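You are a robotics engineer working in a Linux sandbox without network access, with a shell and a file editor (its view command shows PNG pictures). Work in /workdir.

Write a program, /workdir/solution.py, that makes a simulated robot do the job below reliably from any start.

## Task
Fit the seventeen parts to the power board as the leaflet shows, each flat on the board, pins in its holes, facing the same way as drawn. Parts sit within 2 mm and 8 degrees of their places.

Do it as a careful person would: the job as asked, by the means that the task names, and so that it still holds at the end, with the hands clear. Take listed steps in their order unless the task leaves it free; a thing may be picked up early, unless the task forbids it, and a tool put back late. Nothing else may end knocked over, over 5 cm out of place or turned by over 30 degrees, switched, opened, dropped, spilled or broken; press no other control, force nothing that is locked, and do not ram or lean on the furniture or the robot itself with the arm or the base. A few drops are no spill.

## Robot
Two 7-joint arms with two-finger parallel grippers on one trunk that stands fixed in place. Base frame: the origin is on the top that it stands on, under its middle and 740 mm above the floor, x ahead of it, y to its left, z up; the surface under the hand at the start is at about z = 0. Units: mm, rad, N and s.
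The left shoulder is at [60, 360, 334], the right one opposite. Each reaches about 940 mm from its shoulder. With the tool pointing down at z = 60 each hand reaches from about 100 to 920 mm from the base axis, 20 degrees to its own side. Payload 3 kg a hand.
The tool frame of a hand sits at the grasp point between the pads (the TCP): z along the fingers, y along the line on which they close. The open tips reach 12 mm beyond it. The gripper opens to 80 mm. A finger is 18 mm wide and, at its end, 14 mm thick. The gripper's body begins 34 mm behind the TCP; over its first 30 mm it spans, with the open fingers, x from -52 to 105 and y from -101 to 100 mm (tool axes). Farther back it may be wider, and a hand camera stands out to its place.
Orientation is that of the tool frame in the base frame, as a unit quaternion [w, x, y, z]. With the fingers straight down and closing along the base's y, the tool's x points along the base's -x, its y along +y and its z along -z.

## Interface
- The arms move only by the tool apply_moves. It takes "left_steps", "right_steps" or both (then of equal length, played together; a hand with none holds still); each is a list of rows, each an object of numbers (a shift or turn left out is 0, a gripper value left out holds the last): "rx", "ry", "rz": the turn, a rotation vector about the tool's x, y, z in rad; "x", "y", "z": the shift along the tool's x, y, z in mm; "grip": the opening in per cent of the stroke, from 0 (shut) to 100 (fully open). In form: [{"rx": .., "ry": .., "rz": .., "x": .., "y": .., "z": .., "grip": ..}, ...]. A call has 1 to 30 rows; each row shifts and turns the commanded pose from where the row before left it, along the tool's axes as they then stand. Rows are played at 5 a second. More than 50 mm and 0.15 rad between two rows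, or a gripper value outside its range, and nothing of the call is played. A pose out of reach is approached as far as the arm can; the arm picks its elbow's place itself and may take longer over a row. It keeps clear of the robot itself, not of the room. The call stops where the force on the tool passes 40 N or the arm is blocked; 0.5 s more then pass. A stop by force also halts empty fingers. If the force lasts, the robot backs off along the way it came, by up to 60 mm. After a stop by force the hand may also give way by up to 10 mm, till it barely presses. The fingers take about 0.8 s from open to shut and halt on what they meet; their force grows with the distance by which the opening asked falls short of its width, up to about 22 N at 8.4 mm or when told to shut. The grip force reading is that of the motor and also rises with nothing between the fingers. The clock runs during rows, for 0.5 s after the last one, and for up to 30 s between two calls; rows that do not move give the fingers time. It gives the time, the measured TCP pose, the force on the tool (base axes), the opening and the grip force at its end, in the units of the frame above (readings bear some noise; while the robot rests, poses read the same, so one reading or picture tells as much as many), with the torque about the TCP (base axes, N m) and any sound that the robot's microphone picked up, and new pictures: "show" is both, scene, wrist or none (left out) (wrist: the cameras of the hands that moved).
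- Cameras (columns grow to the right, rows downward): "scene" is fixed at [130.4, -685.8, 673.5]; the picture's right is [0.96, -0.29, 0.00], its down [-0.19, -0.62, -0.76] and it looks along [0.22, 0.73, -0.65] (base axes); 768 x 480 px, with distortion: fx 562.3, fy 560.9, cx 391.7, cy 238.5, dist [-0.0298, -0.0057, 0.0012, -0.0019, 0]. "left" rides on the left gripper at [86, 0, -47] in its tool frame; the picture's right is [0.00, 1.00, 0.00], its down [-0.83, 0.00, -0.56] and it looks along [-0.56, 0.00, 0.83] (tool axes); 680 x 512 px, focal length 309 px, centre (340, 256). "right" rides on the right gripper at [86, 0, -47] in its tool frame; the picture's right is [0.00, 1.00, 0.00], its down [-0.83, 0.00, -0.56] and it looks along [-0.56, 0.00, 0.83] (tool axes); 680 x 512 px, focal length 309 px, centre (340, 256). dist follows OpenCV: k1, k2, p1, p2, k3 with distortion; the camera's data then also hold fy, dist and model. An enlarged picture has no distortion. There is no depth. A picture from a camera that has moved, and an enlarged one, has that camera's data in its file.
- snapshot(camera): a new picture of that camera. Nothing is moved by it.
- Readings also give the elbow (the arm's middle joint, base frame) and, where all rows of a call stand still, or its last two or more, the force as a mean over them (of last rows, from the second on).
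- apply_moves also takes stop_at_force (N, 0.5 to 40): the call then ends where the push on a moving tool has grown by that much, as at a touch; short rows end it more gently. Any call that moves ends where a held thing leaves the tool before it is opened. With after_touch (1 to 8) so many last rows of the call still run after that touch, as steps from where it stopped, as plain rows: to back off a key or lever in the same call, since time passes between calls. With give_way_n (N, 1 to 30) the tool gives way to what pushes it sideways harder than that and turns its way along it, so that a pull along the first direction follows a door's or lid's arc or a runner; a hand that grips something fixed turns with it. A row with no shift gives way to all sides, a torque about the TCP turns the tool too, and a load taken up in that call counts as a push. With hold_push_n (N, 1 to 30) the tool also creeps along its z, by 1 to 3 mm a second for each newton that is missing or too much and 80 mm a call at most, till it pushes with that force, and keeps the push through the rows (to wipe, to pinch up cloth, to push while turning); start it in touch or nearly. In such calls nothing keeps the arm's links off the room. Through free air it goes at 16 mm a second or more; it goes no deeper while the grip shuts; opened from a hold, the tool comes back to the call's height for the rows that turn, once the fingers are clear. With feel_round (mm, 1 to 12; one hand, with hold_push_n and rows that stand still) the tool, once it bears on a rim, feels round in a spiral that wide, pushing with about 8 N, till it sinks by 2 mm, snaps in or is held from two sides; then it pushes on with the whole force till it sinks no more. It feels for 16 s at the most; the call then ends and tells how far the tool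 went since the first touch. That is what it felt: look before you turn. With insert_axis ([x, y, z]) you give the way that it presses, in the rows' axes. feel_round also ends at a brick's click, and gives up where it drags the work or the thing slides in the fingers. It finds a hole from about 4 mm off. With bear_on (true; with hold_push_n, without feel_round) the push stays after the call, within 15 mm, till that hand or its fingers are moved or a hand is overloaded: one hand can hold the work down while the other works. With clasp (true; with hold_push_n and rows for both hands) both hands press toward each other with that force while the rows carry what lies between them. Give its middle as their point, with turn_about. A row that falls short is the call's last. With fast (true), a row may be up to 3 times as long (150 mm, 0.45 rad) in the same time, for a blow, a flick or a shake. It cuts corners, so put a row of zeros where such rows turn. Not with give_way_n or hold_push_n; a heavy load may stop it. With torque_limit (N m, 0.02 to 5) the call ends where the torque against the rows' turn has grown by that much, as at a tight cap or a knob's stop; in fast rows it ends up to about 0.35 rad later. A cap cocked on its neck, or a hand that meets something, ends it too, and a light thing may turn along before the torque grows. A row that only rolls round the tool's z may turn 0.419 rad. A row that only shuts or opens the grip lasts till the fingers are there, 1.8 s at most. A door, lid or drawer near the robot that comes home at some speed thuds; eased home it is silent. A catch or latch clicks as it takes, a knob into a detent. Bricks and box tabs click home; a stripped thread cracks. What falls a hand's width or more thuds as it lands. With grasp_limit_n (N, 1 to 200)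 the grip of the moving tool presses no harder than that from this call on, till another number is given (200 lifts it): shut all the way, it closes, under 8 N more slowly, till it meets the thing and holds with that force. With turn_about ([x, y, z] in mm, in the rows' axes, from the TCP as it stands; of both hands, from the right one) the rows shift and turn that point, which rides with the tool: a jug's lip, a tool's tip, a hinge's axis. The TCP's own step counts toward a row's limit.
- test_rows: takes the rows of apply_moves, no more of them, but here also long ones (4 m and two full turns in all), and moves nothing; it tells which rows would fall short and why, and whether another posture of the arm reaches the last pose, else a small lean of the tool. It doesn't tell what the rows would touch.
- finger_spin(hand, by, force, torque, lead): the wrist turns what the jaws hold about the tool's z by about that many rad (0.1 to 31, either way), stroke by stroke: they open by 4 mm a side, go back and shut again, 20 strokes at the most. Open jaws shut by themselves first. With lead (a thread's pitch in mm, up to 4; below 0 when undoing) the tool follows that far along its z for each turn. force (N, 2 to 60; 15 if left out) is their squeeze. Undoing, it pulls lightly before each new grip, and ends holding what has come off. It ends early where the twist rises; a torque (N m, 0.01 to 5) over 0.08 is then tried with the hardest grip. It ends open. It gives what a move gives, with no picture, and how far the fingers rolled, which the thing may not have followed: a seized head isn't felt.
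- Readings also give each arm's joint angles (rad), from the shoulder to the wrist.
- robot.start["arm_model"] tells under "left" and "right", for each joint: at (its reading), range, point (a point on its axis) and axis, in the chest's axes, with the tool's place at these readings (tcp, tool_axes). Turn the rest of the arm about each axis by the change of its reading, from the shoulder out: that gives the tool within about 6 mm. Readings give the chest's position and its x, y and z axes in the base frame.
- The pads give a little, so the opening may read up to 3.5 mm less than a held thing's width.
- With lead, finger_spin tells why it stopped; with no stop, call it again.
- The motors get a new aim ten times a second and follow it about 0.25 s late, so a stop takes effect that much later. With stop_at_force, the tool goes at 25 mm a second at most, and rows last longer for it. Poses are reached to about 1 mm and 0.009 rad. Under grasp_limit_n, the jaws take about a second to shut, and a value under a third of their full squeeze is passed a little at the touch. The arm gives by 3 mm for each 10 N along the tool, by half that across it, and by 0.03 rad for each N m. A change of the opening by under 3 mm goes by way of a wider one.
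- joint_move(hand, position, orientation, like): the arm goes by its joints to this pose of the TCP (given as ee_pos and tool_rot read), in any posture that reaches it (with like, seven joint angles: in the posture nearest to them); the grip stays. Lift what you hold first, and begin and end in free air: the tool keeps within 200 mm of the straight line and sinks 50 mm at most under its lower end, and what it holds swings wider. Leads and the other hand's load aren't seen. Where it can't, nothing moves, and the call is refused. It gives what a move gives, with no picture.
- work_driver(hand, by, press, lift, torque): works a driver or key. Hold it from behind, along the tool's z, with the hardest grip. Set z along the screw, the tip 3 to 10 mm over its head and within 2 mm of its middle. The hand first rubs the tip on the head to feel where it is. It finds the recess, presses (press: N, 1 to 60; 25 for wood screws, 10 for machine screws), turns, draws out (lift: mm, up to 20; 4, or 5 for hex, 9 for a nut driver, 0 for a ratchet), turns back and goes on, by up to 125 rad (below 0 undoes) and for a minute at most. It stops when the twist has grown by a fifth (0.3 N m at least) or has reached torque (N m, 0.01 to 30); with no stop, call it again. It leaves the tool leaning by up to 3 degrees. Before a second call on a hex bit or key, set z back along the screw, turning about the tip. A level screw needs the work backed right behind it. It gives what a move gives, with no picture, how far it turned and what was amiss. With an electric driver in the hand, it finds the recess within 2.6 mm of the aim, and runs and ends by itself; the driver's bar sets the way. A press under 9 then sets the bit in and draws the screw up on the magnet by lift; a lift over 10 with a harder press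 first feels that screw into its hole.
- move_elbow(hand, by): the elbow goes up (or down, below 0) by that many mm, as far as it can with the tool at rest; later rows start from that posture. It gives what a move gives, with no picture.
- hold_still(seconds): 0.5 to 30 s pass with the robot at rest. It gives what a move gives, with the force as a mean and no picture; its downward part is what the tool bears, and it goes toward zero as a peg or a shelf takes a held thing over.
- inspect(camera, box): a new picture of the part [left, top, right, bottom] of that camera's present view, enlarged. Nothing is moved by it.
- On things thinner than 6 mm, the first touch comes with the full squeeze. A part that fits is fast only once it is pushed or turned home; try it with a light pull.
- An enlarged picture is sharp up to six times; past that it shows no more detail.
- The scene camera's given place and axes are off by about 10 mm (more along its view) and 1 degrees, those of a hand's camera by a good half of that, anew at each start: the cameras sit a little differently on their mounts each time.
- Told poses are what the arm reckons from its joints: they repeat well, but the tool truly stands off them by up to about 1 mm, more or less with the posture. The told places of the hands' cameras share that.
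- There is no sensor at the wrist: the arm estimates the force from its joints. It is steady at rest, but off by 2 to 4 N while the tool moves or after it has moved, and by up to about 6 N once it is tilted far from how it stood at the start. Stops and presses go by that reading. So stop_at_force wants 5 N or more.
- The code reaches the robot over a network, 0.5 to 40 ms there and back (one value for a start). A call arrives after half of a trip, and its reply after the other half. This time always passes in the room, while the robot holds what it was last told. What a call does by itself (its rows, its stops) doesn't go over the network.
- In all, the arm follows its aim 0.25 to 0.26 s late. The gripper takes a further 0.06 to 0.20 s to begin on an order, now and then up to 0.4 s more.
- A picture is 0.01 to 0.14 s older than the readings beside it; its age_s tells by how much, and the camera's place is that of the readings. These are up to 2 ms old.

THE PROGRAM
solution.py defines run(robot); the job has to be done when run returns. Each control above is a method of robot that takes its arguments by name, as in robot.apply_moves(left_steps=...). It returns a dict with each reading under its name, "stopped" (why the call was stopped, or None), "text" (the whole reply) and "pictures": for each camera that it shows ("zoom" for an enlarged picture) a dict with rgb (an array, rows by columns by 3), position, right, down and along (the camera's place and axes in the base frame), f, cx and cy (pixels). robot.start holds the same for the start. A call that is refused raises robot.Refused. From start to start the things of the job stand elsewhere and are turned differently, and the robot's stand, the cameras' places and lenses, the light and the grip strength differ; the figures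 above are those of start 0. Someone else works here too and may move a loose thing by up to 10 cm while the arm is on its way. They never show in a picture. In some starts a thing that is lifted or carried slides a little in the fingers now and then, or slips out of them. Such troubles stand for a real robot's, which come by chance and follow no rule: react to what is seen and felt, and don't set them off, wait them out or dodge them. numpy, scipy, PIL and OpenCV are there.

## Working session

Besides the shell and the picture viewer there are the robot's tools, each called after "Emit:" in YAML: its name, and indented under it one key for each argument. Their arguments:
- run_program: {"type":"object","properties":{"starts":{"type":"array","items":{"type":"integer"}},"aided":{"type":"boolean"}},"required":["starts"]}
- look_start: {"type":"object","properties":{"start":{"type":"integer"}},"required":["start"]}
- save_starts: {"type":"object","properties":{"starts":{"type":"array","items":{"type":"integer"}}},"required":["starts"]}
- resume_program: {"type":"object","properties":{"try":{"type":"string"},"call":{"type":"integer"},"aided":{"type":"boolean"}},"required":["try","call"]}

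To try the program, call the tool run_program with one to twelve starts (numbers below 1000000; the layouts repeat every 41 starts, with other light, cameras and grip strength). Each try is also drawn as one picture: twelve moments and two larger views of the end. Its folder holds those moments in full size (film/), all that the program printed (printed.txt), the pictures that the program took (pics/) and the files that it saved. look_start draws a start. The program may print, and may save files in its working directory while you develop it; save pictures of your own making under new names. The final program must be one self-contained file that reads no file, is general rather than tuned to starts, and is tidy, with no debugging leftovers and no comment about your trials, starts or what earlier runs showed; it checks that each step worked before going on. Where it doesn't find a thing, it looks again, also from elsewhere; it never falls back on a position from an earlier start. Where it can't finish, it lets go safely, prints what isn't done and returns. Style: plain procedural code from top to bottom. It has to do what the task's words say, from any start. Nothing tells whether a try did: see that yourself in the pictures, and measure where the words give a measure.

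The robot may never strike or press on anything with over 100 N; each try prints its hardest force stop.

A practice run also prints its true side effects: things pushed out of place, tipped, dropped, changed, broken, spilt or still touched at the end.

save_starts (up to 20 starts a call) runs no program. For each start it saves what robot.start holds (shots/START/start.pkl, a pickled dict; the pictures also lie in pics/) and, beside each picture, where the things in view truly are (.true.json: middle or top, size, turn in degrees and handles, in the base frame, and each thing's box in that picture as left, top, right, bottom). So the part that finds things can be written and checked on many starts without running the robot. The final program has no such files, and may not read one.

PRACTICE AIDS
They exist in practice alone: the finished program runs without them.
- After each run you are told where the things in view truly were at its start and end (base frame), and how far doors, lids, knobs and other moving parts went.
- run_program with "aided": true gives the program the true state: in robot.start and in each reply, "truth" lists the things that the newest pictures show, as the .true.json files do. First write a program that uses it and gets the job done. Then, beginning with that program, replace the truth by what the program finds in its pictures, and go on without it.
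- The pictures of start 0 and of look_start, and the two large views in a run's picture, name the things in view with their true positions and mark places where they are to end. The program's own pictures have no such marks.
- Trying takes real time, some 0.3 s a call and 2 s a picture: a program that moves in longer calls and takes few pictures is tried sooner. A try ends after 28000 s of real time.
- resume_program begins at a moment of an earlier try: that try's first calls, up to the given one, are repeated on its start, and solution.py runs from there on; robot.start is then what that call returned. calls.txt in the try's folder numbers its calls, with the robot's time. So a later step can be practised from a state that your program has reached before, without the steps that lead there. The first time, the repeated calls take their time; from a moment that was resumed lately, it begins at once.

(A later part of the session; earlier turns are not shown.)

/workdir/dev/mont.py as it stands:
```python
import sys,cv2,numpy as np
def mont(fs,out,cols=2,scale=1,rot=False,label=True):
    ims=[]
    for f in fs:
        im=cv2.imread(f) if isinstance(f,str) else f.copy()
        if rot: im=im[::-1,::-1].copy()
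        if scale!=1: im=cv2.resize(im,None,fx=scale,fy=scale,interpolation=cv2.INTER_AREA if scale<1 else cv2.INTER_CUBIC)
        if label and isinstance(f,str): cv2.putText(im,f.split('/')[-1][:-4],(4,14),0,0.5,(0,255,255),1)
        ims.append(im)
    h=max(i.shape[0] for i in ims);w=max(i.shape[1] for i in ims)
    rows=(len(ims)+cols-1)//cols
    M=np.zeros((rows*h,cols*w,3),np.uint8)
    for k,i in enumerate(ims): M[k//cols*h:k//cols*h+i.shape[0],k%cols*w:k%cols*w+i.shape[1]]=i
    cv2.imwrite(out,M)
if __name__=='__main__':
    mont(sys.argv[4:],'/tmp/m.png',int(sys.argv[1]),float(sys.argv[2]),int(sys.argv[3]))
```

```bash
cd /workdir && cat src/30_models.py src/40_vision.py
```

```text
# ---------------------------------------------------------------- what the things look like

def block(paint, xs, ys, zs):
    """A box-shaped solid; a single number stands for a width about the middle."""
    return paint, grid(*[(-span / 2, span / 2) if np.isscalar(span) else span for span in (xs, ys, zs)])


def drum(paint, rings, centre=(0, 0), angles=np.arange(0, 360, 15)):
    """An upright round solid through rings given as radius and height."""
    return paint, np.array([(centre[0] + radius * np.cos(angle), centre[1] + radius * np.sin(angle), height)
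                            for radius, height in rings for angle in np.radians(angles)])


def ring_piece(paint, first, last, thickness):
    """The piece of the choke's upright ring between two angles from its top."""
    section = drum(paint, [(thickness, 0)], (8.0, 0), np.arange(0, 360, 45))[1]
    ends = frame((0, 0, 14.0)) @ spin(1, np.radians([first - 90, last - 90]))
    return paint, apply(ends, section).reshape(-1, 3)


def cushion(paint, width, depth, zs, rim):
    """A box-shaped solid with its edges taken off."""
    inner = (width - 2 * rim, depth - 2 * rim, (zs[0] + rim, zs[1] - rim))
    spans = [(width, *inner[1:]), (inner[0], depth, inner[2]), (*inner[:2], zs)]
    return paint, np.vstack([block(paint, *span)[1] for span in spans])


LEAFLET_LEAN = spin(1, 31 * DEGREE)
LEAFLET_DRAWINGS = [(90, 190, 202, 247), (-22, 67, 197, 250), (-202, -122, 205, 242), (70, 157, 97, 137),
                    (-42, 67, 105, 157), (-155, -75, 100, 137), (70, 157, 8, 32), (-45, 45, 32, 70), (-186, -85, 18, 79)]
SOLIDS = {
    "buzzer": [drum("black", [(8.5, 0), (8.5, 11.9)]), drum("any", [(1.6, 10), (1.6, 11.95)])],
    "white socket": [block("white", 22, 9.8, (0, 12.8)), block("white", 20, 7.8, (11, 12.85))],
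    "red socket": [block("red", 14, 9.8, (0, 12.8)), block("red", 12, 7.8, (11, 12.85))],
    "terminal block": [block("green", 22.8, 12.9, (0, 17))]
    + [block("black", (x - 2.3, x + 2.3), (-6.5, -4), (2.9, 9.4)) for x in (-7.5, 0, 7.5)]
    + [drum("metal", [(2.7, 15), (2.7, 17.05)], (x, 0), np.arange(0, 360, 30)) for x in (-7.5, 0, 7.5)],
    "relay": [block("black", 15.5, 28.7, (0, 16.8)), block("white", 15.2, (9.6, 14.1), (15, 16.85)),
              block("print", 13, (-12, 7), (15, 16.85))],
    "choke": [block("white", 22, 15.8, (0, 2.7))]
    + [ring_piece("enamel", first, first + 50, 3.7) for first in (-25, 155)]
    + [ring_piece("copper", side + first, side + first + 44, 5.0) for side in (0, 180) for first in (24, 68, 112)],
    "film capacitor": [block("yellow", 11.3, 25.8, (0, 20.9))],
    "transformer": [block("black", 30.9, 23.7, (0, 6.6)), block("iron", 34.7, 11.9, (6.6, 31.4)),
                    cushion("yellow", 22.3, 25.4, (9, 28.3), 1.2), drum("red", [(2.3, 25), (2.3, 28.4)], (-6, 10.2))],
    "can capacitor": [drum("blue", [(10.2, 0), (11, 1.1), (11, 30.6), (10, 32)]),
                      drum("metal", [(8.7, 30), (8.7, 32.05)]),
                      drum("white", [(11.08, 4.9), (11.08, 30.7), (10.1, 32.1), (6.4, 4.9), (6.4, 32.1)],
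                           angles=np.linspace(-119, -61, 5))],
    "heat sink": [block("metal", 34, 2.8, (0, 37.8)), block("black", 10, (-5.5, 0), (10, 19))]
    + [block("metal", (x - 0.65, x + 0.65), 13.7, (0, 37.8)) for x in (-16.9, -12.75, -8.6, 8.6, 12.75, 16.9)],
    "board": [block("black", 284, 160, (-24, -12)), block("board", 236, 144, (-12, 0))],
    "pad": [block("metal", 159, 166, (0, 10)), block("foam", 153, 160, (5, FOAM_TOP))],
    "leaflet": [(paint, apply(LEAFLET_LEAN, corners)) for paint, corners in [block("paper", (0, 1), 424, (3, 305))]
                + [block("drawing", (-0.2, 0.5), span[:2], span[2:]) for span in LEAFLET_DRAWINGS]],
}
SOFT_PAINTS = ("copper", "enamel", "print", "drawing")
ROUND_KINDS = ("buzzer", "can capacitor")
POLAR_KINDS = ("terminal block", "relay", "transformer", "can capacitor", "heat sink")
SIZES = {kind: np.ptp(np.vstack([corners for _, corners in SOLIDS[kind]]), axis=0) for kind in SOLIDS}
MIDDLES = {kind: np.array([0, 0, SIZES[kind][2] / 2 * (kind in PINS)]) for kind in SOLIDS}

# Boxes that the hands keep out of, in each thing's own axes.
BOUNDS = {kind: [(frame(MIDDLES[kind]), SIZES[kind] / 2, 0.0)] for kind in PINS}
BOUNDS["board"] = [box((-142, 142), (-80, 80), (-24, -12)), box((-126, 126), (-72, 72), (-12, 0))] + [
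    box((x - 3, x + 3), (y - 3, y + 3), (-12, -5), margin=2.5) for x, y in grid((-133, 133), (-66, 66))] + [
    box((side * 108, side * 126), (-72, 72), (0, 2)) for side in (1, -1)]
BOUNDS["pad"] = [box((-79.5, 79.5), (-83, 83), (0, 10)), box((-76.5, 76.5), (-80, 80), (0, FOAM_TOP))]
BOUNDS["leaflet"] = [box((0, 3), (-212, 212), (0, 305), LEAFLET_LEAN), box((0, 190), (-212, 212), (0, 2))]

# For each paint: the hue and how far it strays (degrees), then the ranges of saturation and of brightness.
PAINTS = {
    "any": (0, 180, 0.0, 1.0, 0.0, 99.0), "print": (0, 180, 0.0, 0.3, 0.0, 99.0),
    "table": (0, 180, 0.0, 0.08, 0.6, 1.2), "foam": (353, 12, 0.22, 0.48, 0.6, 2.5),
    "board": (152, 14, 0.3, 1.0, 0.5, 1.6), "paper": (0, 180, 0.0, 0.25, 0.8, 3.0),
    "drawing": (140, 25, 0.22, 1.0, 0.15, 2.0),
    "black": (0, 180, 0.0, 0.4, 0.0, 0.52), "white": (40, 180, 0.0, 0.25, 1.25, 9.0),
    "metal": (0, 180, 0.0, 0.3, 0.1, 9.0), "red": (3, 10, 0.55, 1.0, 0.5, 9.0),
    "green": (130, 10, 0.42, 1.0, 0.4, 9.0), "yellow": (47, 10, 0.55, 1.0, 0.5, 9.0),
    "blue": (222, 14, 0.45, 1.0, 0.3, 9.0), "copper": (20, 14, 0.5, 1.0, 0.3, 9.0),
    "enamel": (140, 25, 0.35, 1.0, 0.2, 9.0), "iron": (0, 180, 0.0, 0.4, 0.0, 0.7),
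}
PAINT_NAMES = list(PAINTS)
GROUND_BRIGHTNESS = {"table": 1.0, "foam": 1.75, "board": 0.95}


def sphere_points(count):
    """Directions spread evenly over the sphere."""
    height, angle = (np.arange(count) + 0.5) * 2 / count - 1, np.arange(count) * np.pi * (3 - 5 ** 0.5)
    return np.c_[np.sqrt(1 - height ** 2) * np.cos(angle), np.sqrt(1 - height ** 2) * np.sin(angle), height]


DIRECTIONS = sphere_points(400)


def build_model(kind):
    """Points spread over the faces and along the edges of a thing's solids, and the planes that bound them."""
    pins = [drum("any", [(0.55, 1), (0.55, -3.3), (0.1, -PIN_LENGTH)], pin, np.arange(0, 360, 45))
            for pin in PINS.get(kind, [])]
    spacing = 0.6 if kind in PINS else 4.0
    planes, faces, edges = [], [], []
    for paint, corners in SOLIDS[kind] + pins:
        hull = ConvexHull(corners)
        planes.append(np.unique(hull.equations.round(5), axis=0))
        triangles, normals = corners[hull.simplices], hull.equations[:, :3]
        sides = triangles[:, 1:] - triangles[:, :1]
        areas = np.cumsum(length(np.cross(sides[:, 0], sides[:, 1])) / 2)
        chosen = np.searchsorted(areas, np.arange(spacing ** 2, areas[-1], 3 * spacing ** 2))
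        shares = np.outer(np.arange(len(chosen)), (0.7548777, 0.5698403)) % 1
        shares = np.where(shares.sum(1, keepdims=True) > 1, 1 - shares, shares)
        points = triangles[chosen, 0] + np.einsum("ni,nij->nj", shares, sides[chosen])
        faces.append(np.c_[points, normals[chosen], np.full(len(chosen), PAINT_NAMES.index(paint))])
        for (one, corner), two in np.ndenumerate(hull.neighbors):
            bend = normals[one] @ normals[two]
            if one < two and bend < 0.9999 and paint not in SOFT_PAINTS:
                start, end = np.delete(triangles[one], corner, 0)
                count = round(length(end - start) / spacing)
                edges += [np.r_[start + (end - start) * (index + 0.5) / count, unit(end - start), normals[one],
                                normals[two], bend < 0.6] for index in range(count)]
    body = np.vstack([corners for _, corners in SOLIDS[kind]])
    edges = np.array(edges)
    body = np.vstack([body[ConvexHull(body).vertices], edges[edges[:, 2] >= 0][::len(edges) // 70 + 1, :3]])
    return SimpleNamespace(planes=np.vstack(planes), starts=np.cumsum([0] + [len(own) for own in planes[:-1]]),
                           faces=np.vstack(faces), edges=edges, body=body, spacing=spacing, sketches={})


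def in_sight(model, points, eye):
    """Which of the points no solid of the model hides from the eye."""
    rates = unit(eye - points) @ model.planes[:, :3].T + 1e-9
    reach = -(points @ model.planes[:, :3].T + model.planes[:, 3] + 0.02) / rates
    enter = np.maximum.reduceat(np.where(rates < 0, reach, 0), model.starts, 1)
    leave = np.minimum.reduceat(np.where(rates > 0, reach, np.inf), model.starts, 1)
    return (np.maximum(enter, 0) >= leave).all(1)


def outline(model, eye):
    """The edge points that show from the eye, each with its direction."""
    toward = eye - model.edges[:, :3]
    one, two = (model.edges[:, 6:9] * toward).sum(1) > 0, (model.edges[:, 9:12] * toward).sum(1) > 0
    edges = model.edges[(one != two) | (one & (model.edges[:, 12] > 0)), :6]
    return edges[in_sight(model, edges[:, :3], eye)]


def sketch(model, eye, count):
    """So many points on the edges and on the faces that show from the eye, with their whole length and area."""
    edges = outline(model, eye)
    faces = model.faces[((eye - model.faces[:, :3]) * model.faces[:, 3:6]).sum(1) > 0]
    faces = faces[in_sight(model, faces[:, :3], eye)]
    lengths = np.cumsum(length(np.cross(edges[:, 3:6], unit(eye - edges[:, :3])))) * model.spacing
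    areas = np.cumsum((faces[:, 3:6] * unit(eye - faces[:, :3])).sum(1)) * 3 * model.spacing ** 2
    shares = (np.arange(count) + 0.5) / count
    edges, faces = edges[np.searchsorted(lengths, shares * lengths[-1])], faces[np.searchsorted(areas, shares * areas[-1])]
    return np.c_[edges, faces[:, :3], faces[:, 6], np.tile((lengths[-1], areas[-1]), (count, 1))].astype(np.float32).T


# ---------------------------------------------------------------- pictures

def camera_of(picture):
    return picture.tool @ cell.mounts[picture.hand]


def pixels(picture, points):
    """Where the points show in the picture."""
    local = apply(inverse(camera_of(picture)), points)
    return local[..., :2] / np.maximum(local[..., 2:], 1.0) * picture.focal + picture.centre


def rays(picture, places):
    """The directions, in the base frame, in which the picture's pixels look; each is 1 deep."""
    flat = (np.asarray(places, float) - picture.centre) / picture.focal
    return np.concatenate([flat, np.ones_like(flat[..., :1])], -1) @ camera_of(picture)[:3, :3].T


def on_level(picture, places, height):
    """The points at that height that the pixels show."""
    eye, directions = camera_of(picture)[:3, 3], rays(picture, places)
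    return eye + directions * (height - eye[2]) / np.minimum(directions[..., 2:], -1e-3)


def take_picture(hand, point=None, span=0.0):
    """A picture from the hand's camera: its whole view, or enlarged so that it is span high round the point."""
    picture = SimpleNamespace(hand=hand, tool=tool(hand), opening=width_of(hand), focal=309.0, centre=(340, 256))
    if point is None:
        shot = cell.robot.snapshot(camera=hand)["pictures"][hand]
    else:
        depth = apply(inverse(camera_of(picture)), point)[2]
        half = np.array([340, 256]) * np.clip(picture.focal * span / depth / 512, 1 / 6, 0.99)
        middle = np.clip(pixels(picture, point), half, (680, 512) - half)
        shot = cell.robot.inspect(camera=hand, box=np.r_[middle - half, middle + half].tolist())["pictures"]["zoom"]
    picture.rgb, picture.focal, picture.centre = shot["rgb"], shot["f"], np.array([shot["cx"], shot["cy"]]) - 0.5
    return picture


def backdrop(view, things):
    """For each pixel, the paint and the distance of the nearest known thing: table, fixture, part or robot."""
    rows, columns = view.rgb.shape[:2]
    places = np.stack(np.meshgrid(np.arange(columns), np.arange(rows)), -1)
    eye, directions = camera_of(view)[:3, 3], unit(rays(view, places)).astype(np.float32)
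    distance = eye[2] / np.maximum(-directions[..., 2], 1e-3)
    paints = np.full((rows, columns), PAINT_NAMES.index("table"))
    solids = [(paint, thing.pose, corners) for thing in things for paint, corners in SOLIDS[thing.kind]
              if thing.kind not in PINS]
    boxes = [(thing.pose @ pose, half, 0.7) for thing in things if thing.kind in PINS
             for pose, half, _ in BOUNDS[thing.kind]]
    boxes += [(view.tool @ pose, half, margin + 0.5) for pose, half, margin in finger_boxes(view.opening)]
    boxes += [(pose, half, 0.85 * margin) for pose, half, margin in furniture()[2:] if margin < 100]
    solids += [("any", pose, grid(*zip(-half - margin, half + margin))) for pose, half, margin in boxes]
    for paint, pose, corners in solids:
        corners = apply(pose, corners)
        spots = pixels(view, corners)
        (left, top), (right, bottom) = np.clip([spots.min(0), spots.max(0) + 2], 0, (columns, rows)).astype(int)
        if left < right and top < bottom:
            window = np.s_[top:bottom, left:right]
            planes = np.unique(ConvexHull(corners - eye).equations.round(4), axis=0).astype(np.float32)
            rates = np.moveaxis(directions[window] @ planes[:, :3].T, 2, 0) + 1e-9
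            reach = -planes[:, 3, None, None] / rates
            enter = np.where(rates < 0, reach, 0).max(0)
            hit = (enter > 0) & (enter < np.where(rates > 0, reach, np.inf).min(0)) & (enter < distance[window])
            distance[window][hit], paints[window][hit] = enter[hit], PAINT_NAMES.index(paint)
    return paints, distance


def paint_matches(colours):
    """How well each pixel agrees with each paint, from 0 to 1."""
    hue, saturation, brightness = cv2.split(cv2.cvtColor(colours, cv2.COLOR_RGB2HSV))
    level = np.log(brightness + 0.02)
    matches = []
    for own_hue, stray, pale, deep, dark, light in PAINTS.values():
        inside = np.minimum(level - float(np.log(dark + 1e-3)), float(np.log(light)) - level) / 0.25
        inside = np.minimum(inside, np.minimum(saturation - pale, deep - saturation) / 0.12)
        inside = np.minimum(inside, (stray - np.abs(np.abs(np.abs(hue - own_hue) - 180) - 180)) / 10)
        matches.append(np.clip(inside + 1, 0, 1))
    return np.array(matches, np.float32)


def slopes(colours, blur):
    """The colours' slopes along the columns and the rows, in units of the picture's grain."""
    smooth = np.log(cv2.GaussianBlur(colours, (0, 0), blur) + 0.3)
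    across, down = cv2.Scharr(smooth, -1, 1, 0, scale=1 / 32), cv2.Scharr(smooth, -1, 0, 1, scale=1 / 32)
    grain = 1.5 * np.median(np.sqrt((across ** 2 + down ** 2).sum(2))[::3, ::3]) + 0.004
    return across / grain, down / grain


def edge_field(colours):
    """The thin edges of a picture: their strength times the cosine and the sine of twice their angle."""
    across, down = slopes(colours, 0.7)
    field = np.dstack([(down ** 2 - across ** 2).sum(2), -2 * (across * down).sum(2)])
    strength, angle = np.sqrt(length(field)), np.arctan2(-field[..., 1], -field[..., 0]) / 2
    thin = cv2.Canny(*[np.int16(100 * strength * wave(angle)) for wave in (np.cos, np.sin)], 80, 160, L2gradient=True)
    return (unit(field) * ((thin > 0) * strength ** 2 / (strength ** 2 + 2.0))[..., None]).astype(np.float32)


def prepare(picture, things, point=None, reach=50.0, grain=0.4):
    """A piece of the picture round the point, with its edges and with what speaks for and against each paint."""
    view = SimpleNamespace(**vars(picture))
    if point is not None:
        scale = picture.focal / apply(inverse(camera_of(picture)), point)[2]
        limits = np.array(picture.rgb.shape[1::-1])
        low = np.clip(pixels(picture, point) - reach * scale, 0, limits - 24).astype(int)
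        high = np.clip(pixels(picture, point) + reach * scale, low + 24, limits).astype(int)
        zoom = min(1 / (scale * grain), 1.0)
        view.rgb = cv2.resize(picture.rgb[low[1]:high[1], low[0]:high[0]].astype(np.float32), None, fx=zoom, fy=zoom,
                              interpolation=cv2.INTER_AREA)
        view.focal, view.centre = picture.focal * zoom, (picture.centre - low + 0.5) * zoom - 0.5
    view.paints, view.distance = backdrop(view, things)
    colours = (view.rgb / cell.tints[picture.hand]).astype(np.float32)
    expected = np.array([GROUND_BRIGHTNESS.get(name, 0) for name in PAINTS])[view.paints]
    if (expected > 0).mean() > 0.05:
        colours /= np.float32(np.quantile(colours.max(2)[expected > 0] / expected[expected > 0], 0.55) + 1e-3)
    matches = paint_matches(cv2.GaussianBlur(colours, (0, 0), 0.7))
    view.evidence = matches * (2 - np.take_along_axis(matches, view.paints[None], 0)) - 1
    view.evidence[0] = 0
    borders = cv2.morphologyEx(view.paints.astype(np.uint8), cv2.MORPH_GRADIENT, np.ones((5, 5)))
    busy = (borders > 0) | ~np.isin(view.paints, [PAINT_NAMES.index(name) for name in ("table", "foam")])
    field = edge_field(colours) * np.where(busy, 0.5, 1).astype(np.float32)[..., None]
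    blurred = [cv2.GaussianBlur(field, (0, 0), blur) * blur * 2.6 for blur in (4.0, 2.0, 1.0)]
    view.fields = [field / np.maximum(length(field), 1)[..., None] for field in blurred]
    view.colours, view.picture = colours, picture
    return view


# ---------------------------------------------------------------- matching models to pictures

def agreement(kind, poses, views, level):
    """How well the views agree with a thing in each pose, and the most that they could; level 0 is rough, 3 exact."""
    model, middle = cell.models[kind], MIDDLES[kind]
    scores, ideal = np.zeros(len(poses)), np.zeros(len(poses))
    for view in views:
        local = inverse(camera_of(view)) @ poses
        eyes = -np.einsum("nij,ni->nj", local[:, :3, :3], local[:, :3, 3])
        if level == 3:
            drawn = np.array([sketch(model, eye, 500) for eye in eyes])
        else:
            used, which = np.unique(((eyes - middle) @ DIRECTIONS.T).argmax(1), return_inverse=True)
            for index in set(used) - set(model.sketches):
                model.sketches[index] = sketch(model, middle + 400 * model.spacing * DIRECTIONS[index], 120)
            drawn = np.array([model.sketches[index][:, ::3 - level] for index in used])[which]
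        turn, shift = local[:, :3, :3].astype(np.float32), local[:, :3, 3:].astype(np.float32)
        edges, along, faces = turn @ drawn[:, :3] + shift, turn @ drawn[:, 3:6], turn @ drawn[:, 6:9] + shift
        (edge_spots, edge_seen), (face_spots, face_seen) = spots_of(view, edges), spots_of(view, faces)
        right, down = (along[:, :2] * edges[:, 2:] - edges[:, :2] * along[:, 2:]).swapaxes(0, 1)
        field = view.fields[min(level, 2)].reshape(-1, 2).take(edge_spots, 0)
        lined = (field[..., 0] * (right ** 2 - down ** 2) + field[..., 1] * 2 * right * down) / (right ** 2 + down ** 2 + 1e-9)
        painted = view.evidence.take(drawn[:, 9].astype(np.int32) * view.paints.size + face_spots)
        edge_weight, face_weight = drawn[:, 10, 0], drawn[:, 11, 0] * 0.15 / model.spacing
        scores += edge_weight * ((lined - 0.25) * edge_seen).mean(1) + face_weight * (painted * face_seen).mean(1)
        ideal += 0.75 * edge_weight * edge_seen.mean(1) + face_weight * face_seen.mean(1)
    return scores / len(views), ideal / len(views) + 1e-6


def spots_of(view, points):
    """The pixel numbers of points given in the camera's axes, and whether they are in the view and not hidden."""
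    rows, columns = view.paints.shape
    scale = np.float32(view.focal) / np.maximum(points[:, 2], 1)
    column = (points[:, 0] * scale + np.float32(view.centre[0] + 0.5)).astype(np.int32)
    row = (points[:, 1] * scale + np.float32(view.centre[1] + 0.5)).astype(np.int32)
    inside = (column > 0) & (column < columns) & (row > 0) & (row < rows)
    spots = (row * columns + column) * inside
    return spots, inside & ((points ** 2).sum(1) < (view.distance.take(spots) + 5) ** 2)


def map_ground():
    """Notes the height of the table and the fixtures at each mm: for bodies, and for pins, which sink into foam."""
    cell.ground = np.zeros((2, 2400, 1000), np.uint8)
    tops = [(apply(thing.pose @ pose, half * [(1, 1, 1), (1, -1, 1), (-1, -1, 1), (-1, 1, 1)]), thing.kind)
            for thing in cell.fixtures if thing.kind != "leaflet" for pose, half, _ in BOUNDS[thing.kind]]
    for corners, kind in sorted(tops, key=lambda top: top[0][:, 2].mean()):
        height = round(corners[:, 2].mean())
        for layer, own in zip(cell.ground, (height, min(height, 10) if kind == "pad" else height)):
            cv2.fillConvexPoly(layer, np.int32(np.round(corners[:, :2] + (200, 1200))), own)


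def ground_at(points, layer=0):
    columns, rows = np.moveaxis(np.clip(points[..., :2] + (200.5, 1200.5), 0, (999, 2399)).astype(int), -1, 0)
    return cell.ground[layer][rows, columns]


def lowered(kind, poses):
    """The poses moved up or down until the part touches what is under it."""
    if kind not in PINS:
        return poses
    body, pins = apply(poses, cell.models[kind].body), apply(poses, [(*pin, -PIN_LENGTH) for pin in PINS[kind]])
    poses = poses.copy()
    poses[:, 2, 3] += np.maximum((ground_at(body) - body[..., 2]).max(1), (ground_at(pins, 1) - pins[..., 2]).max(1))
    return poses


def nudged(kind, poses, changes):
    """The poses shifted and turned about the thing's middle, along the base's axes."""
    result = frame(turn=changes[..., 3:]) @ poses
    result[..., :3, 3] += apply(poses, MIDDLES[kind]) + changes[..., :3] - apply(result, MIDDLES[kind])
    return result


def mismatch(kind, poses, pose):
    """The distance of the middles and the angle between poses, where a half turn that changes nothing doesn't count."""
    first, second = poses @ frame(MIDDLES[kind]), pose @ frame(MIDDLES[kind])
    distance, angle = apart(first, second)
    if kind == "buzzer":
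        angle = np.arccos(np.clip(first[..., :3, 2] @ second[:3, 2], -1, 1))
    elif kind not in POLAR_KINDS:
        angle = np.minimum(angle, apart(first, second @ spin(2, np.pi))[1])
    return distance, angle


def best_few(kind, poses, scores, count, distance, angle):
    """The best poses that differ from each other by the distance or the angle."""
    poses, kept = poses[np.argsort(-scores)[:1500]], []
    while len(poses) and len(kept) < count:
        kept.append(poses[0])
        distances, angles = mismatch(kind, poses, poses[0])
        poses = poses[(distances > distance) | (angles > angle)]
    return np.array(kept)


def climb(kind, poses, views, level, spread, rounds, resting=True):
    """Improves each pose by trying ever smaller random changes."""
    for index in range(rounds):
        changes = cell.random.normal(size=(len(poses), 24, 6)) * spread * 0.8 ** index
        changes *= cell.random.random(changes.shape) < 0.6
        changes[:, 0] = 0
        tried = nudged(kind, poses[:, None], changes).reshape(-1, 4, 4)
        tried = lowered(kind, tried) if resting else tried
        scores = agreement(kind, tried, views, level)[0].reshape(len(poses), -1)
        poses = tried.reshape(len(poses), -1, 4, 4)[np.arange(len(poses)), scores.argmax(1)]
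    return poses, scores.max(1)


def search(kind, seeds, views, spread):
    """The few poses near the seeds that agree best with the views."""
    seeds = lowered(kind, seeds)
    poses = best_few(kind, seeds, agreement(kind, seeds, views, 0)[0], 24, 2.5 * spread[0], 0.45)
    poses = best_few(kind, *climb(kind, poses, views, 0, spread, 4), 10, spread[0], 0.25)
    poses = best_few(kind, *climb(kind, poses, views, 1, spread * 0.5, 5), 4, spread[0], 0.25)
    return best_few(kind, *climb(kind, poses, views, 2, spread * 0.25, 4, False), 3, spread[0], 0.25)


def polish(kind, pose, views, slack=(3, 3, 3, 0.2, 0.2, 0.2), reaches=(3, 2, 1.5, 1, 1)):
    """Draws the model's edges onto the nearest edges in the views; slack is how far the given pose may be off."""
    model, total, steps = cell.models[kind], np.zeros(6), np.arange(-7, 7.1, 0.5)
    outlines = [outline(model, apply(inverse(pose), camera_of(view)[:3, 3])) for view in views]
    for reach in reaches:
        normal = np.diag(1 / np.square(slack))
        pull = -normal @ total
        for view, edges in zip(views, outlines):
            if not hasattr(view, "slopes"):
                view.slopes = slopes(view.colours, 0.7)
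            points = apply(pose, edges[:, :3])
            spots = pixels(view, points)
            across = unit(pixels(view, apply(pose, edges[:, :3] + 0.1 * edges[:, 3:])) - spots) @ [(0, 1), (-1, 0)]
            line = (spots[:, None] + steps[:, None] * across[:, None]).astype(np.float32)
            right, down = (cv2.remap(slope, line, None, cv2.INTER_CUBIC) for slope in view.slopes)
            cosine, sine = across.T[:, :, None, None]
            strength = np.maximum(length(right * cosine + down * sine) - length(down * cosine - right * sine), 0)
            before, here, after = strength[:, :-2], strength[:, 1:-1], strength[:, 2:]
            worth = (here > before) * (here >= after) * here ** 2 / (here ** 2 + 6) * np.exp(-(steps[1:-1] / reach) ** 2 / 2)
            at = np.arange(len(points)), worth.argmax(1)
            offsets = steps[1:-1][at[1]] + 0.25 * (after - before)[at] / np.maximum((2 * here - before - after)[at], 1e-6)
            weights = worth[at] * spots_of(view, apply(inverse(camera_of(view)), points).T[None])[1][0] * 0.5
            moves = np.stack([((pixels(view, points + 0.1 * axis) - spots) * across).sum(1) * 10 for axis in np.eye(3)], 1)
            rates = np.c_[moves, np.cross(points - apply(pose, MIDDLES[kind]), moves)]
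            normal += rates.T @ (rates * weights[:, None])
            pull += rates.T @ (np.clip(offsets, -8, 8) * weights)
        change = np.linalg.solve(normal, pull)
        pose, total = nudged(kind, pose, change), total + change
    return pose


def quarter_turns(kind):
    """The ways to turn a part onto another of its sides."""
    turns = frame(turn=Rotation.create_group("O").as_rotvec())
    return np.concatenate([turns @ roll for roll in spin(2, np.radians((0, 30, 60) if kind in ROUND_KINDS else (0,)))])


def fit_part(kind, views, point, reach=10.0, guess=None):
    """The part of that kind near the point as the views show it, with its score and its lead over other poses."""
    middle, turns = frame(MIDDLES[kind]), quarter_turns(kind)
    spread = np.array([2.5, 2.5, 2.5, 0.2, 0.2, 0.2])
    rests = (spin(2, np.radians((0, 22, 45, 68)))[:, None] @ turns).reshape(-1, 4, 4) @ inverse(middle)
    steps = np.linspace(-reach, reach, int(reach / 2.5) + 1)
    seeds = (frame(point + grid(steps, steps, [0]))[:, None] @ rests).reshape(-1, 4, 4)
    poses = [polish(kind, pose, views) for pose in [*search(kind, seeds, views, spread), guess] if pose is not None]
    best = poses[agreement(kind, np.array(poses), views, 3)[0].argmax()]
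    alike = np.abs(np.abs(turns[:, :3, :3]) @ SIZES[kind] - SIZES[kind]).max(1) < 5.5
    alike = np.abs(turns[:, 2, 2]) > 0.9 if kind in ROUND_KINDS else alike
    flips, scores = climb(kind, best @ middle @ turns[alike] @ inverse(middle), views, 2, spread * 0.3, 3, False)
    poses = np.array(poses + [polish(kind, pose, views) for pose in best_few(kind, flips, scores, 4, 3, 0.4)])
    scores, ideal = agreement(kind, poses, views, 3)
    scores -= 3 * np.maximum(np.abs(lowered(kind, poses) - poses)[:, 2, 3] - 2, 0)
    index = scores.argmax()
    rivals = scores[mismatch(kind, poses, poses[index])[1] > 0.5]
    return SimpleNamespace(kind=kind, pose=poses[index], score=scores[index], quality=scores[index] / ideal[index],
                           lead=scores[index] - rivals.max(initial=0), doubt=0.5)
```

```bash
cd /workdir && cat src/50_look.py; cat dev/dbg.py; cat /tmp/run2.py; cat dev/lib.py; cat dev/t3.py
```

```text
# ---------------------------------------------------------------- looking

def hands_for(point):
    """The hands in the order in which they suit a place; the one at work is favoured."""
    def unease(hand):
        working = apart(tool(hand), links(hand, PARKED)[6])[0] > 10
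        return abs(length(point[:2] - (60, 360 * SIDE[hand])) - 500) - 150 * working
    return sorted(HANDS, key=unease)


def look(hand, point, span, distance, judge, target=None):
    """Takes the camera to the reachable view of the point that the judge likes best, and takes a picture."""
    heading = np.arctan2(-tool(hand)[0, 1], tool(hand)[1, 1])
    yaw, tilt, right, down, stretch = grid(np.radians(np.arange(0, 360, 30)), np.radians((0, 17, 34)), (-0.45, 0, 0.45),
                                           (-0.35, -0.05), (1.0, 1.5)).T
    goals = spin(2, heading + yaw) @ FINGERS_DOWN @ spin(1, tilt)
    cameras = goals @ cell.mounts[hand]
    toward = -(cameras[:, :3, :3] @ unit(np.c_[right, down, np.ones_like(right)])[..., None])[..., 0]
    goals[:, :3, 3] = point + toward * distance * stretch[:, None] - cameras[:, :3, 3]
    shift, turn = apart(goals, tool(hand))
    boxes, sight = obstacles(), point + toward[:, None] * np.geomspace(14, distance, 14)[:, None]
    hidden = np.clip(8 - point_gaps(sight, obstacles(target)).min((1, 2)), 0, 8) / 8
    fingered = np.maximum(down + span / 2 / (distance * stretch) - 0.3, 0)
    costs = judge(goals, toward) + 0.5 * turn + shift / 500 + 3 * hidden + 8 * fingered + 2 * (stretch - 1)
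    for batch in np.array_split(np.argsort(costs), 12):
        batch = batch[box_gaps(goals[batch], hand_boxes(width_of(hand)), boxes).min(1) > 18]
        if len(batch):
            joints, effort = postures(hand, goals[batch], boxes)
            for index in np.argsort(effort + costs[batch])[:2]:
                if np.isfinite(effort[index]) and go(hand, joints[index]):
                    return take_picture(hand, point, span)
    return None


def fresh_view(point, pictures, height, gap):
    """A judge that likes views from that high an angle which lie the gap away from those of the pictures."""
    def judge(goals, toward):
        costs = 3 * np.abs(np.arcsin(np.clip(toward[:, 2], -1, 1)) - height)
        for picture in pictures:
            between = np.arccos(np.clip(toward @ unit(camera_of(picture)[:3, 3] - point), -1, 1))
            costs += 6 * np.maximum(gap - between, 0)
        return costs
    return judge


def hole_matches(picture, board, reach):
    """For each hole in the picture, how much the board round its expected place looks like a hole, every 0.25 mm."""
    half = int((reach + 3) * 4)
    offsets = np.dstack([*np.meshgrid(*[np.arange(-half, half + 1) / 4] * 2), np.zeros((2 * half + 1,) * 2)])
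    radius = np.hypot(*np.mgrid[-12:13, -12:13]) / 4
    pattern = cv2.GaussianBlur(np.select([radius < 1.1, radius < 2.3], [0, 1], 0.25).astype(np.float32), (0, 0), 1.2)
    red, matches = picture.rgb[..., 0].astype(np.float32), {}
    for index, hole in enumerate(HOLES):
        if np.all(np.abs(pixels(picture, apply(board, hole)) - (340, 256)) < (328, 244)):
            flat = cv2.remap(red, pixels(picture, apply(board, offsets + hole)).astype(np.float32), None, cv2.INTER_CUBIC)
            matches[index] = cv2.matchTemplate(flat, pattern, cv2.TM_CCOEFF_NORMED)
    return matches


def peak(match):
    """The offset in mm of a match's best place from its middle, and its height."""
    row, column = np.add(np.unravel_index(match[1:-1, 1:-1].argmax(), match[1:-1, 1:-1].shape), 1)
    fine = [(after - before) / 2 / max(2 * here - before - after, abs(after - before), 1e-6)
            for before, here, after in (match[row, column - 1:column + 2], match[row - 1:row + 2, column])]
    return np.r_[(np.add((column, row), fine) - len(match) // 2) / 4, 0], match[row, column]


def find_holes(picture, board, reach):
    """The holes that show in the picture: their places on the board and in the picture."""
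    matches = hole_matches(picture, board, reach)
    if len(matches) < 4:
        return np.zeros((0, 3)), np.zeros((0, 2))
    votes = sum(cv2.dilate(np.maximum(match, 0) ** 2, np.ones((5, 5))) for match in matches.values())
    board = board @ frame(peak(cv2.GaussianBlur(votes, (0, 0), 2))[0])
    peaks = {index: peak(match) for index, match in hole_matches(picture, board, 2.5).items()}
    good = [index for index in peaks if peaks[index][1] > 0.65]
    seen = HOLES[good] + np.reshape([peaks[index][0] for index in good], (-1, 3))
    return HOLES[good], pixels(picture, apply(board, seen))


def calibrate(hand, board):
    """Finds how the hand's camera sits, and the board's pose as this arm reckons it, from views of the holes."""
    def errors(values):
        cell.mounts[hand] = CAMERA_MOUNT @ frame(values[:3], values[3:6])
        cell.boards[hand] = board @ frame(values[6:9], values[9:])
        misses = [(pixels(picture, apply(cell.boards[hand], holes)) - spots).ravel() for picture, holes, spots in found]
        return np.concatenate(misses + [values / [4, 4, 4, 0.01, 0.01, 0.01, 30, 30, 0.5, 0.002, 0.002, 0.1]])

    def judge(goals, toward):
        costs = 3 * np.abs(toward[:, 2] - 0.93)
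        for picture, _, _ in found:
            costs += 4 * np.maximum(1.1 - apart(goals, picture.tool)[1], 0)
            costs += np.abs(goals[:, 2, 2] - picture.tool[2, 2]) < 0.08
        return costs

    found, values = [], np.zeros(12)
    errors(values)
    for _ in range(7):
        picture = look(hand, board[:3, 3], 190, 240, judge) if len(found) < 4 else None
        if picture is None:
            break
        holes, spots = find_holes(picture, cell.boards[hand], 18)
        if len(holes) >= 14:
            found.append((picture, holes, spots))
            values = least_squares(errors, values, loss="soft_l1", f_scale=0.7, x_scale="jac").x
            errors(values)
    return len(found) >= 3


def fit_fixture(kind, views, about, xs, ys, yaws):
    """The best fit of a fixture among level poses about the given one."""
    choices = grid(xs, ys, [0], [0], [0], np.radians(yaws))
    poses = search(kind, about @ frame(choices[:, :3], choices[:, 3:]), views, np.array([10, 10, 0, 0, 0, 0.08]))
    pose = polish(kind, poses[0], views, (9, 9, 0.01, 1e-5, 1e-5, 0.1))
    score, ideal = agreement(kind, pose[None], views, 3)
    return SimpleNamespace(kind=kind, pose=pose, quality=score[0] / ideal[0], doubt=3.0 if kind == "leaflet" else 0.5)


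def wide_picture(hand, y):
    """A picture of the whole table from high up; it also gives the colour cast of the hand's camera."""
    joints, effort = postures(hand, (frame((330, y, 400)) @ FINGERS_DOWN @ spin(1, 14 * DEGREE))[None], obstacles())
    if np.isfinite(effort[0]):
        go(hand, joints[0])
    picture = take_picture(hand)
    colours = cv2.blur(picture.rgb[:330, 120:560].astype(np.float32), (5, 5))[::3, ::3].reshape(-1, 3) + 1
    usual = np.median(colours, 0)
    for _ in range(4):
        usual = np.median(colours[np.argsort(length(np.log(colours / usual)))[:len(colours) // 3]], 0)
    cell.tints[hand] = usual
    return picture


def fit_board(pictures):
    views = [prepare(picture, []) for picture in pictures]
    return fit_fixture("board", views, frame((0, 0, BOARD_TOP)), range(140, 520, 20), range(-660, 661, 20),
                       range(-120, -59, 12))


def fit_surroundings(pictures, board):
    """Finds the foam pad on each side of the board and the leaflet behind it."""
    views = [prepare(picture, [board]) for picture in pictures]
    under = frame((*board.pose[:2, 3], 0))
    things = [fit_fixture("pad", views, under, range(-120, 121, 20), side * np.arange(200, 381, 20), range(-36, 37, 12))
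              for side in (1, -1)]
    things.append(fit_fixture("leaflet", views, under, range(90, 260, 15), range(-160, 161, 20), range(-24, 25, 6)))
    cell.fixtures = [board] + things
    map_ground()


def set_up():
    """Finds the board, the pads and the leaflet and calibrates both cameras; tells whether that worked."""
    cell.unknown = [box((150, 700), (-1200, 1200), (0, 290))]
    for hand in HANDS:
        draw_back(hand)
    pictures = [wide_picture("right", -150)]
    board = fit_board(pictures)
    pictures.append(wide_picture("right", np.clip(board.pose[1, 3] - 130, -630, 0)))
    fit_surroundings(pictures, fit_board(pictures))
    board = cell.fixtures[0]
    cell.wall = board.pose[0, 3] + 395
    cell.unknown = [box((150, 900), (board.pose[1, 3] + 610, 1500), (0, 200))]
    if not calibrate("right", board.pose) or not calibrate("left", cell.boards["right"]):
        return False
    pictures.append(wide_picture("left", np.clip(board.pose[1, 3] + 130, -120, 60)))
    board.pose = cell.boards["right"] @ frame((inverse(cell.boards["right"]) @ cell.boards["left"])[:3, 3] / 2)
    fit_surroundings(pictures, board)
    return True


def look_over(point, span=250, height=75 * DEGREE):
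    """Two steep pictures of the table round a point, from one hand."""
    for hand in hands_for(point):
        pictures = []
        for _ in range(2):
            fresh = fresh_view(point, pictures, height, 32 * DEGREE)
            picture = look(hand, point, span, 300, lambda goals, toward: fresh(goals, toward) + 2 * goals[:, 0, 1] ** 2)
            pictures += [picture] * (picture is not None)
        if pictures:
            return pictures
    return []



# ---- development layer
import pickle, time, os
np.set_printoptions(suppress=True, precision=1, linewidth=170)
cv2.setNumThreads(1)
_LOG=[];_TAG=['x'];_TRUTH=[[]]
def dbg(*a):
    with open('dbg.txt','a') as f: print(f"[{cell.reading['clock']:.0f}|{time.process_time():.0f}|{len(_LOG)}]",*a,file=f)
_take=take_picture
def take_picture(hand,point=None,span=0.0):
    p=_take(hand,point,span);n=len(_LOG);p.number=n
    cv2.imwrite(f'v{n:03d}.png',p.rgb[:,:,::-1],[cv2.IMWRITE_PNG_COMPRESSION,1])
    _LOG.append(dict(tag=_TAG[0],hand=hand,cam=dict(f=p.focal,cx=p.centre[0]+.5,cy=p.centre[1]+.5),file=f'v{n:03d}.png',tool=p.tool,width=p.opening,point=point,span=span,truth=_TRUTH[0],
        parts=[SimpleNamespace(kind=t.kind,pose=t.pose.copy(),doubt=t.doubt) for t in cell.parts]))
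    _save()
    return p
def _save():
    pickle.dump(_LOG,open('log.pkl','wb'))
    pickle.dump({k:getattr(cell,k) for k in('mounts','tints','boards','fixtures','wall','unknown')},open('cell.pkl','wb'))
class _Spy:
    def __init__(s,r): s.r=r;s.Refused=r.Refused;s.start=r.start;s.n=0
    def __getattr__(s,name):
        def f(**k):
            s.n+=1
            try: r=getattr(s.r,name)(**k)
            except s.Refused as e:
                dbg('REFUSED',s.n,name,str(e)[:60],k.get('hand'),'hand' in k and np.round(joints_of(k['hand']),2).tolist(),np.round(k.get('like',0),2).tolist(),np.round(k.get('position',0)).tolist());raise
            if r.get('truth'): _TRUTH[0]=r['truth']
            if r.get('stopped') and 'stop_at_force' not in k: dbg('STOPPED',s.n,name,str(r['stopped'])[:200])
            return r
        return f
_settle=settle
def settle(hand,goal):
    ok=_settle(hand,goal)
    if not ok and not cell.reading['stopped']: dbg('SHORT',cell.robot.n,hand,np.round(apart(tool(hand),goal),2).tolist(),goal[:3,3],np.round(joints_of(hand),2).tolist(),[l[:200] for l in cell.reading['text'].split('\n') if not l.startswith(('left','right','chest','clock','stops so'))])
    return ok
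def run(robot):
    cell.robot=robot=_Spy(robot); cell.reading=robot.start; cell.wall=610; cell.fixtures=[]; cell.parts=[]
    cell.load={h:None for h in HANDS}; cell.aim={h:tool(h) for h in HANDS}
    cell.mounts={h:CAMERA_MOUNT for h in HANDS};cell.tints={};cell.boards={}
    cell.models={k:build_model(k) for k in SOLIDS};cell.random=np.random.default_rng(0)
    _TAG[0]='setup'
    ok=set_up();_save()
    print(ok,cell.reading['clock'])
    if not ok: return
    b=cell.fixtures[0].pose[:3,3];T={}
    _TAG[0]='tile'
    for i,y in enumerate((420,210,0,-210,-420)):
        for x in (-95,95)[::(-1)**i]:
            look_over(np.array([b[0]+x,b[1]+y,10]))
            for e in _LOG[-2:]:
                for t in e['truth']: T[t['name'],tuple(t['centre'])]=t
    print(len(T),cell.reading['clock'])
    cell.unknown+=[box((-15,15),(-15,15),(-15,15),frame(t['centre']),5) for t in T.values()]
    for t in sorted(T.values(),key=lambda t:t['centre'][1]):
        _TAG[0]=t;p=np.array(t['centre']);ps=[]
        for h in hands_for(p):
            for _ in range(3):
                q=look(h,p,80,150,fresh_view(p,ps,55*DEGREE,55*DEGREE))
                if q is not None: ps.append(q)
            if ps: break
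        dbg(t['name'],h,len(ps))
    print(time.process_time())
import glob,sys,os,pickle,time,json
os.environ.setdefault('OMP_NUM_THREADS','1');os.environ.setdefault('OPENBLAS_NUM_THREADS','1')
for _f in sorted(glob.glob('/workdir/src/*.py')): exec(compile(open(_f).read(),_f,'exec'))
cv2.setNumThreads(1)
sys.path.insert(0,'/workdir/dev')
from mont import mont
np.set_printoptions(suppress=True,precision=2,linewidth=170)
def init():
    cell.wall=610;cell.fixtures=[];cell.parts=[];cell.unknown=[];cell.load={h:None for h in HANDS}
    cell.mounts={h:CAMERA_MOUNT for h in HANDS};cell.tints={h:np.ones(3)*100 for h in HANDS}
    if not hasattr(cell,'models'): cell.models={k:build_model(k) for k in SOLIDS}
    cell.random=np.random.default_rng(0);map_ground()
def loadpics(run):
    out=[]
    for e in pickle.load(open(f'/workdir/runs/{run}/log.pkl','rb')):
        if e['hand'] not in HANDS: continue
        if 'r' in e: cell.reading=e['r'];e['tool']=tool(e['hand']);e['width']=width_of(e['hand'])
        c=e['cam']
        out.append(SimpleNamespace(hand=e['hand'],tool=e['tool'],opening=e['width'],focal=c['f'],centre=np.array([c['cx'],c['cy']])-.5,rgb=cv2.imread(f'/workdir/runs/{run}/'+e['file'])[:,:,::-1].copy(),tag=e['tag'],file=e['file'],e=e))
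    return out
def overlay(pic,things,point=None,reach=32,size=340,color=(255,0,255),bright=1.0):
    im=np.clip(pic.rgb[:,:,::-1]*bright,0,255).astype(np.uint8).copy();z=1;lo=np.zeros(2)
    if point is not None:
        s=pic.focal/apply(inverse(camera_of(pic)),point)[2];z=size/(2*reach*s);lo=pixels(pic,point)-reach*s
        im=cv2.warpAffine(im,np.array([[z,0,-lo[0]*z],[0,z,-lo[1]*z]]),(size,size),flags=cv2.INTER_CUBIC)
    for t in things:
        e=outline(cell.models[t.kind],apply(inverse(t.pose),camera_of(pic)[:3,3]))
        uv=np.round((pixels(pic,apply(t.pose,e[:,:3]))-lo)*z).astype(int)
        ok=(uv>=0).all(1)&(uv[:,0]<im.shape[1])&(uv[:,1]<im.shape[0]);im[uv[ok,1],uv[ok,0]]=color
    return im[::-1,::-1].copy()
def desc(t):
    c=apply(t.pose,[0,0,(SIZES[t.kind][2]-4.5)/2*(t.kind in PINS)])
    return f"{t.kind[:8]:8s} {np.round(c,1)} yaw {np.degrees(np.arctan2(t.pose[1,0],t.pose[0,0])):.1f} tilt {np.degrees(np.arccos(np.clip(t.pose[2,2],-1,1))):.1f}"+(f" s {t.score:.0f} q {t.quality:.2f} lead {t.lead:.0f}" if hasattr(t,'lead') else '')
def label(im,s):
    cv2.putText(im,s,(3,12),0,0.4,(0,255,255),1);return im
NAME={'heat sink':'heat sink','transformer':'transformer','striped relay':'relay','terminal block':'terminal block','can capacitor':'can capacitor','ring choke':'choke','film capacitor':'film capacitor','round buzzer':'buzzer','wide white socket':'white socket','small red socket':'red socket'}
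RUNS={s:f'{"009" if s in(4,9,11) else "010"}_start{s}' for s in range(12)}
def loadrun(run):
    init()
    for k,v in pickle.load(open(f'/workdir/runs/{run}/cell.pkl','rb')).items(): setattr(cell,k,v)
    map_ground();return loadpics(run)
def errs(f,t):
    c=apply(f.pose,[0,0,(SIZES[f.kind][2]-4.5)/2]);d=c-t['centre']
    tilt=np.degrees(np.arccos(np.clip(f.pose[2,2],-1,1)))-t.get('tilt',0)
    per=360 if f.kind in POLAR_KINDS else 180
    y=(np.degrees(np.arctan2(f.pose[1,0],f.pose[0,0]))-t['yaw']+per/2)%per-per/2
    return d,tilt,(0 if f.kind=='buzzer' or abs(f.pose[2,0])>.9 else y)
exec(open('/workdir/dev/lib.py').read())
from multiprocessing import Pool
NV=int(sys.argv[1]);KINDS=sys.argv[2:]
def one(s):
    P=loadrun(RUNS[s]);out=[];rng=np.random.default_rng(s)
    tags=[]
    for p in P:
        if isinstance(p.tag,dict) and p.tag not in tags: tags.append(p.tag)
    K=pickle.load(open(f'/tmp/known{s}.pkl','rb')) if os.path.exists(f'/tmp/known{s}.pkl') else []
    for t in tags:
        k=NAME[t['name']];c=np.array(t['centre'])+rng.normal(size=3)*[2,2,1]
        if KINDS and not any(k.startswith(x) for x in KINDS): continue
        ps=[p for p in P if p.tag==t][:NV]
        if not ps or (s,t['centre'][0]) in((2,434),(10,417)): continue
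        t0=time.time();V=[prepare(p,cell.fixtures+[o for o in K if length(apply(o.pose,MIDDLES[o.kind])-c)>14],c,40) for p in ps];f=fit_part(k,V,c,6);dt=time.time()-t0
        d,ti,y=errs(f,t);bad=length(d)>3 or abs(ti)>6 or abs(y)>7
        out.append(dict(s=s,t=t,f=f,d=d,ti=ti,y=y,bad=bad,dt=dt,files=[p.file for p in ps],ims=[label(overlay(p,[f],c,size=230,reach=SIZES[k].max()*.6+9,bright=1.3),f'{s} {p.file[1:4]} q{f.quality:.2f} l{f.lead:.0f}') for p in ps]))
    return out
R=sum(Pool(2).map(one,range(12),1),[])
pickle.dump(R,open('/tmp/t3.pkl','wb'))
for k in PINS:
    r=[x for x in R if x['f'].kind==k];g=[x for x in r if not x['bad']]
    if g: print(f"{k:15s} {len(g)}/{len(r)} dt {np.mean([x['dt'] for x in r]):.2f} d",np.mean([x['d'] for x in g],0),np.std([x['d'] for x in g],0),'tilt/yaw',np.sqrt(np.mean([[x['ti']**2,x['y']**2] for x in g],0)),'q',np.quantile([x['f'].quality for x in g],[0,.5]),'lead',np.quantile([x['f'].lead for x in g],[0,.2,.5]).round())
B=[x for x in R if x['bad']]
for x in B[:18]: print(x['s'],desc(x['f']),'| err',x['d'].round(1),round(x['ti']),round(x['y']))
if B: mont([i for x in B[:15] for i in x['ims'][:2]],'/tmp/m.png',6)
```

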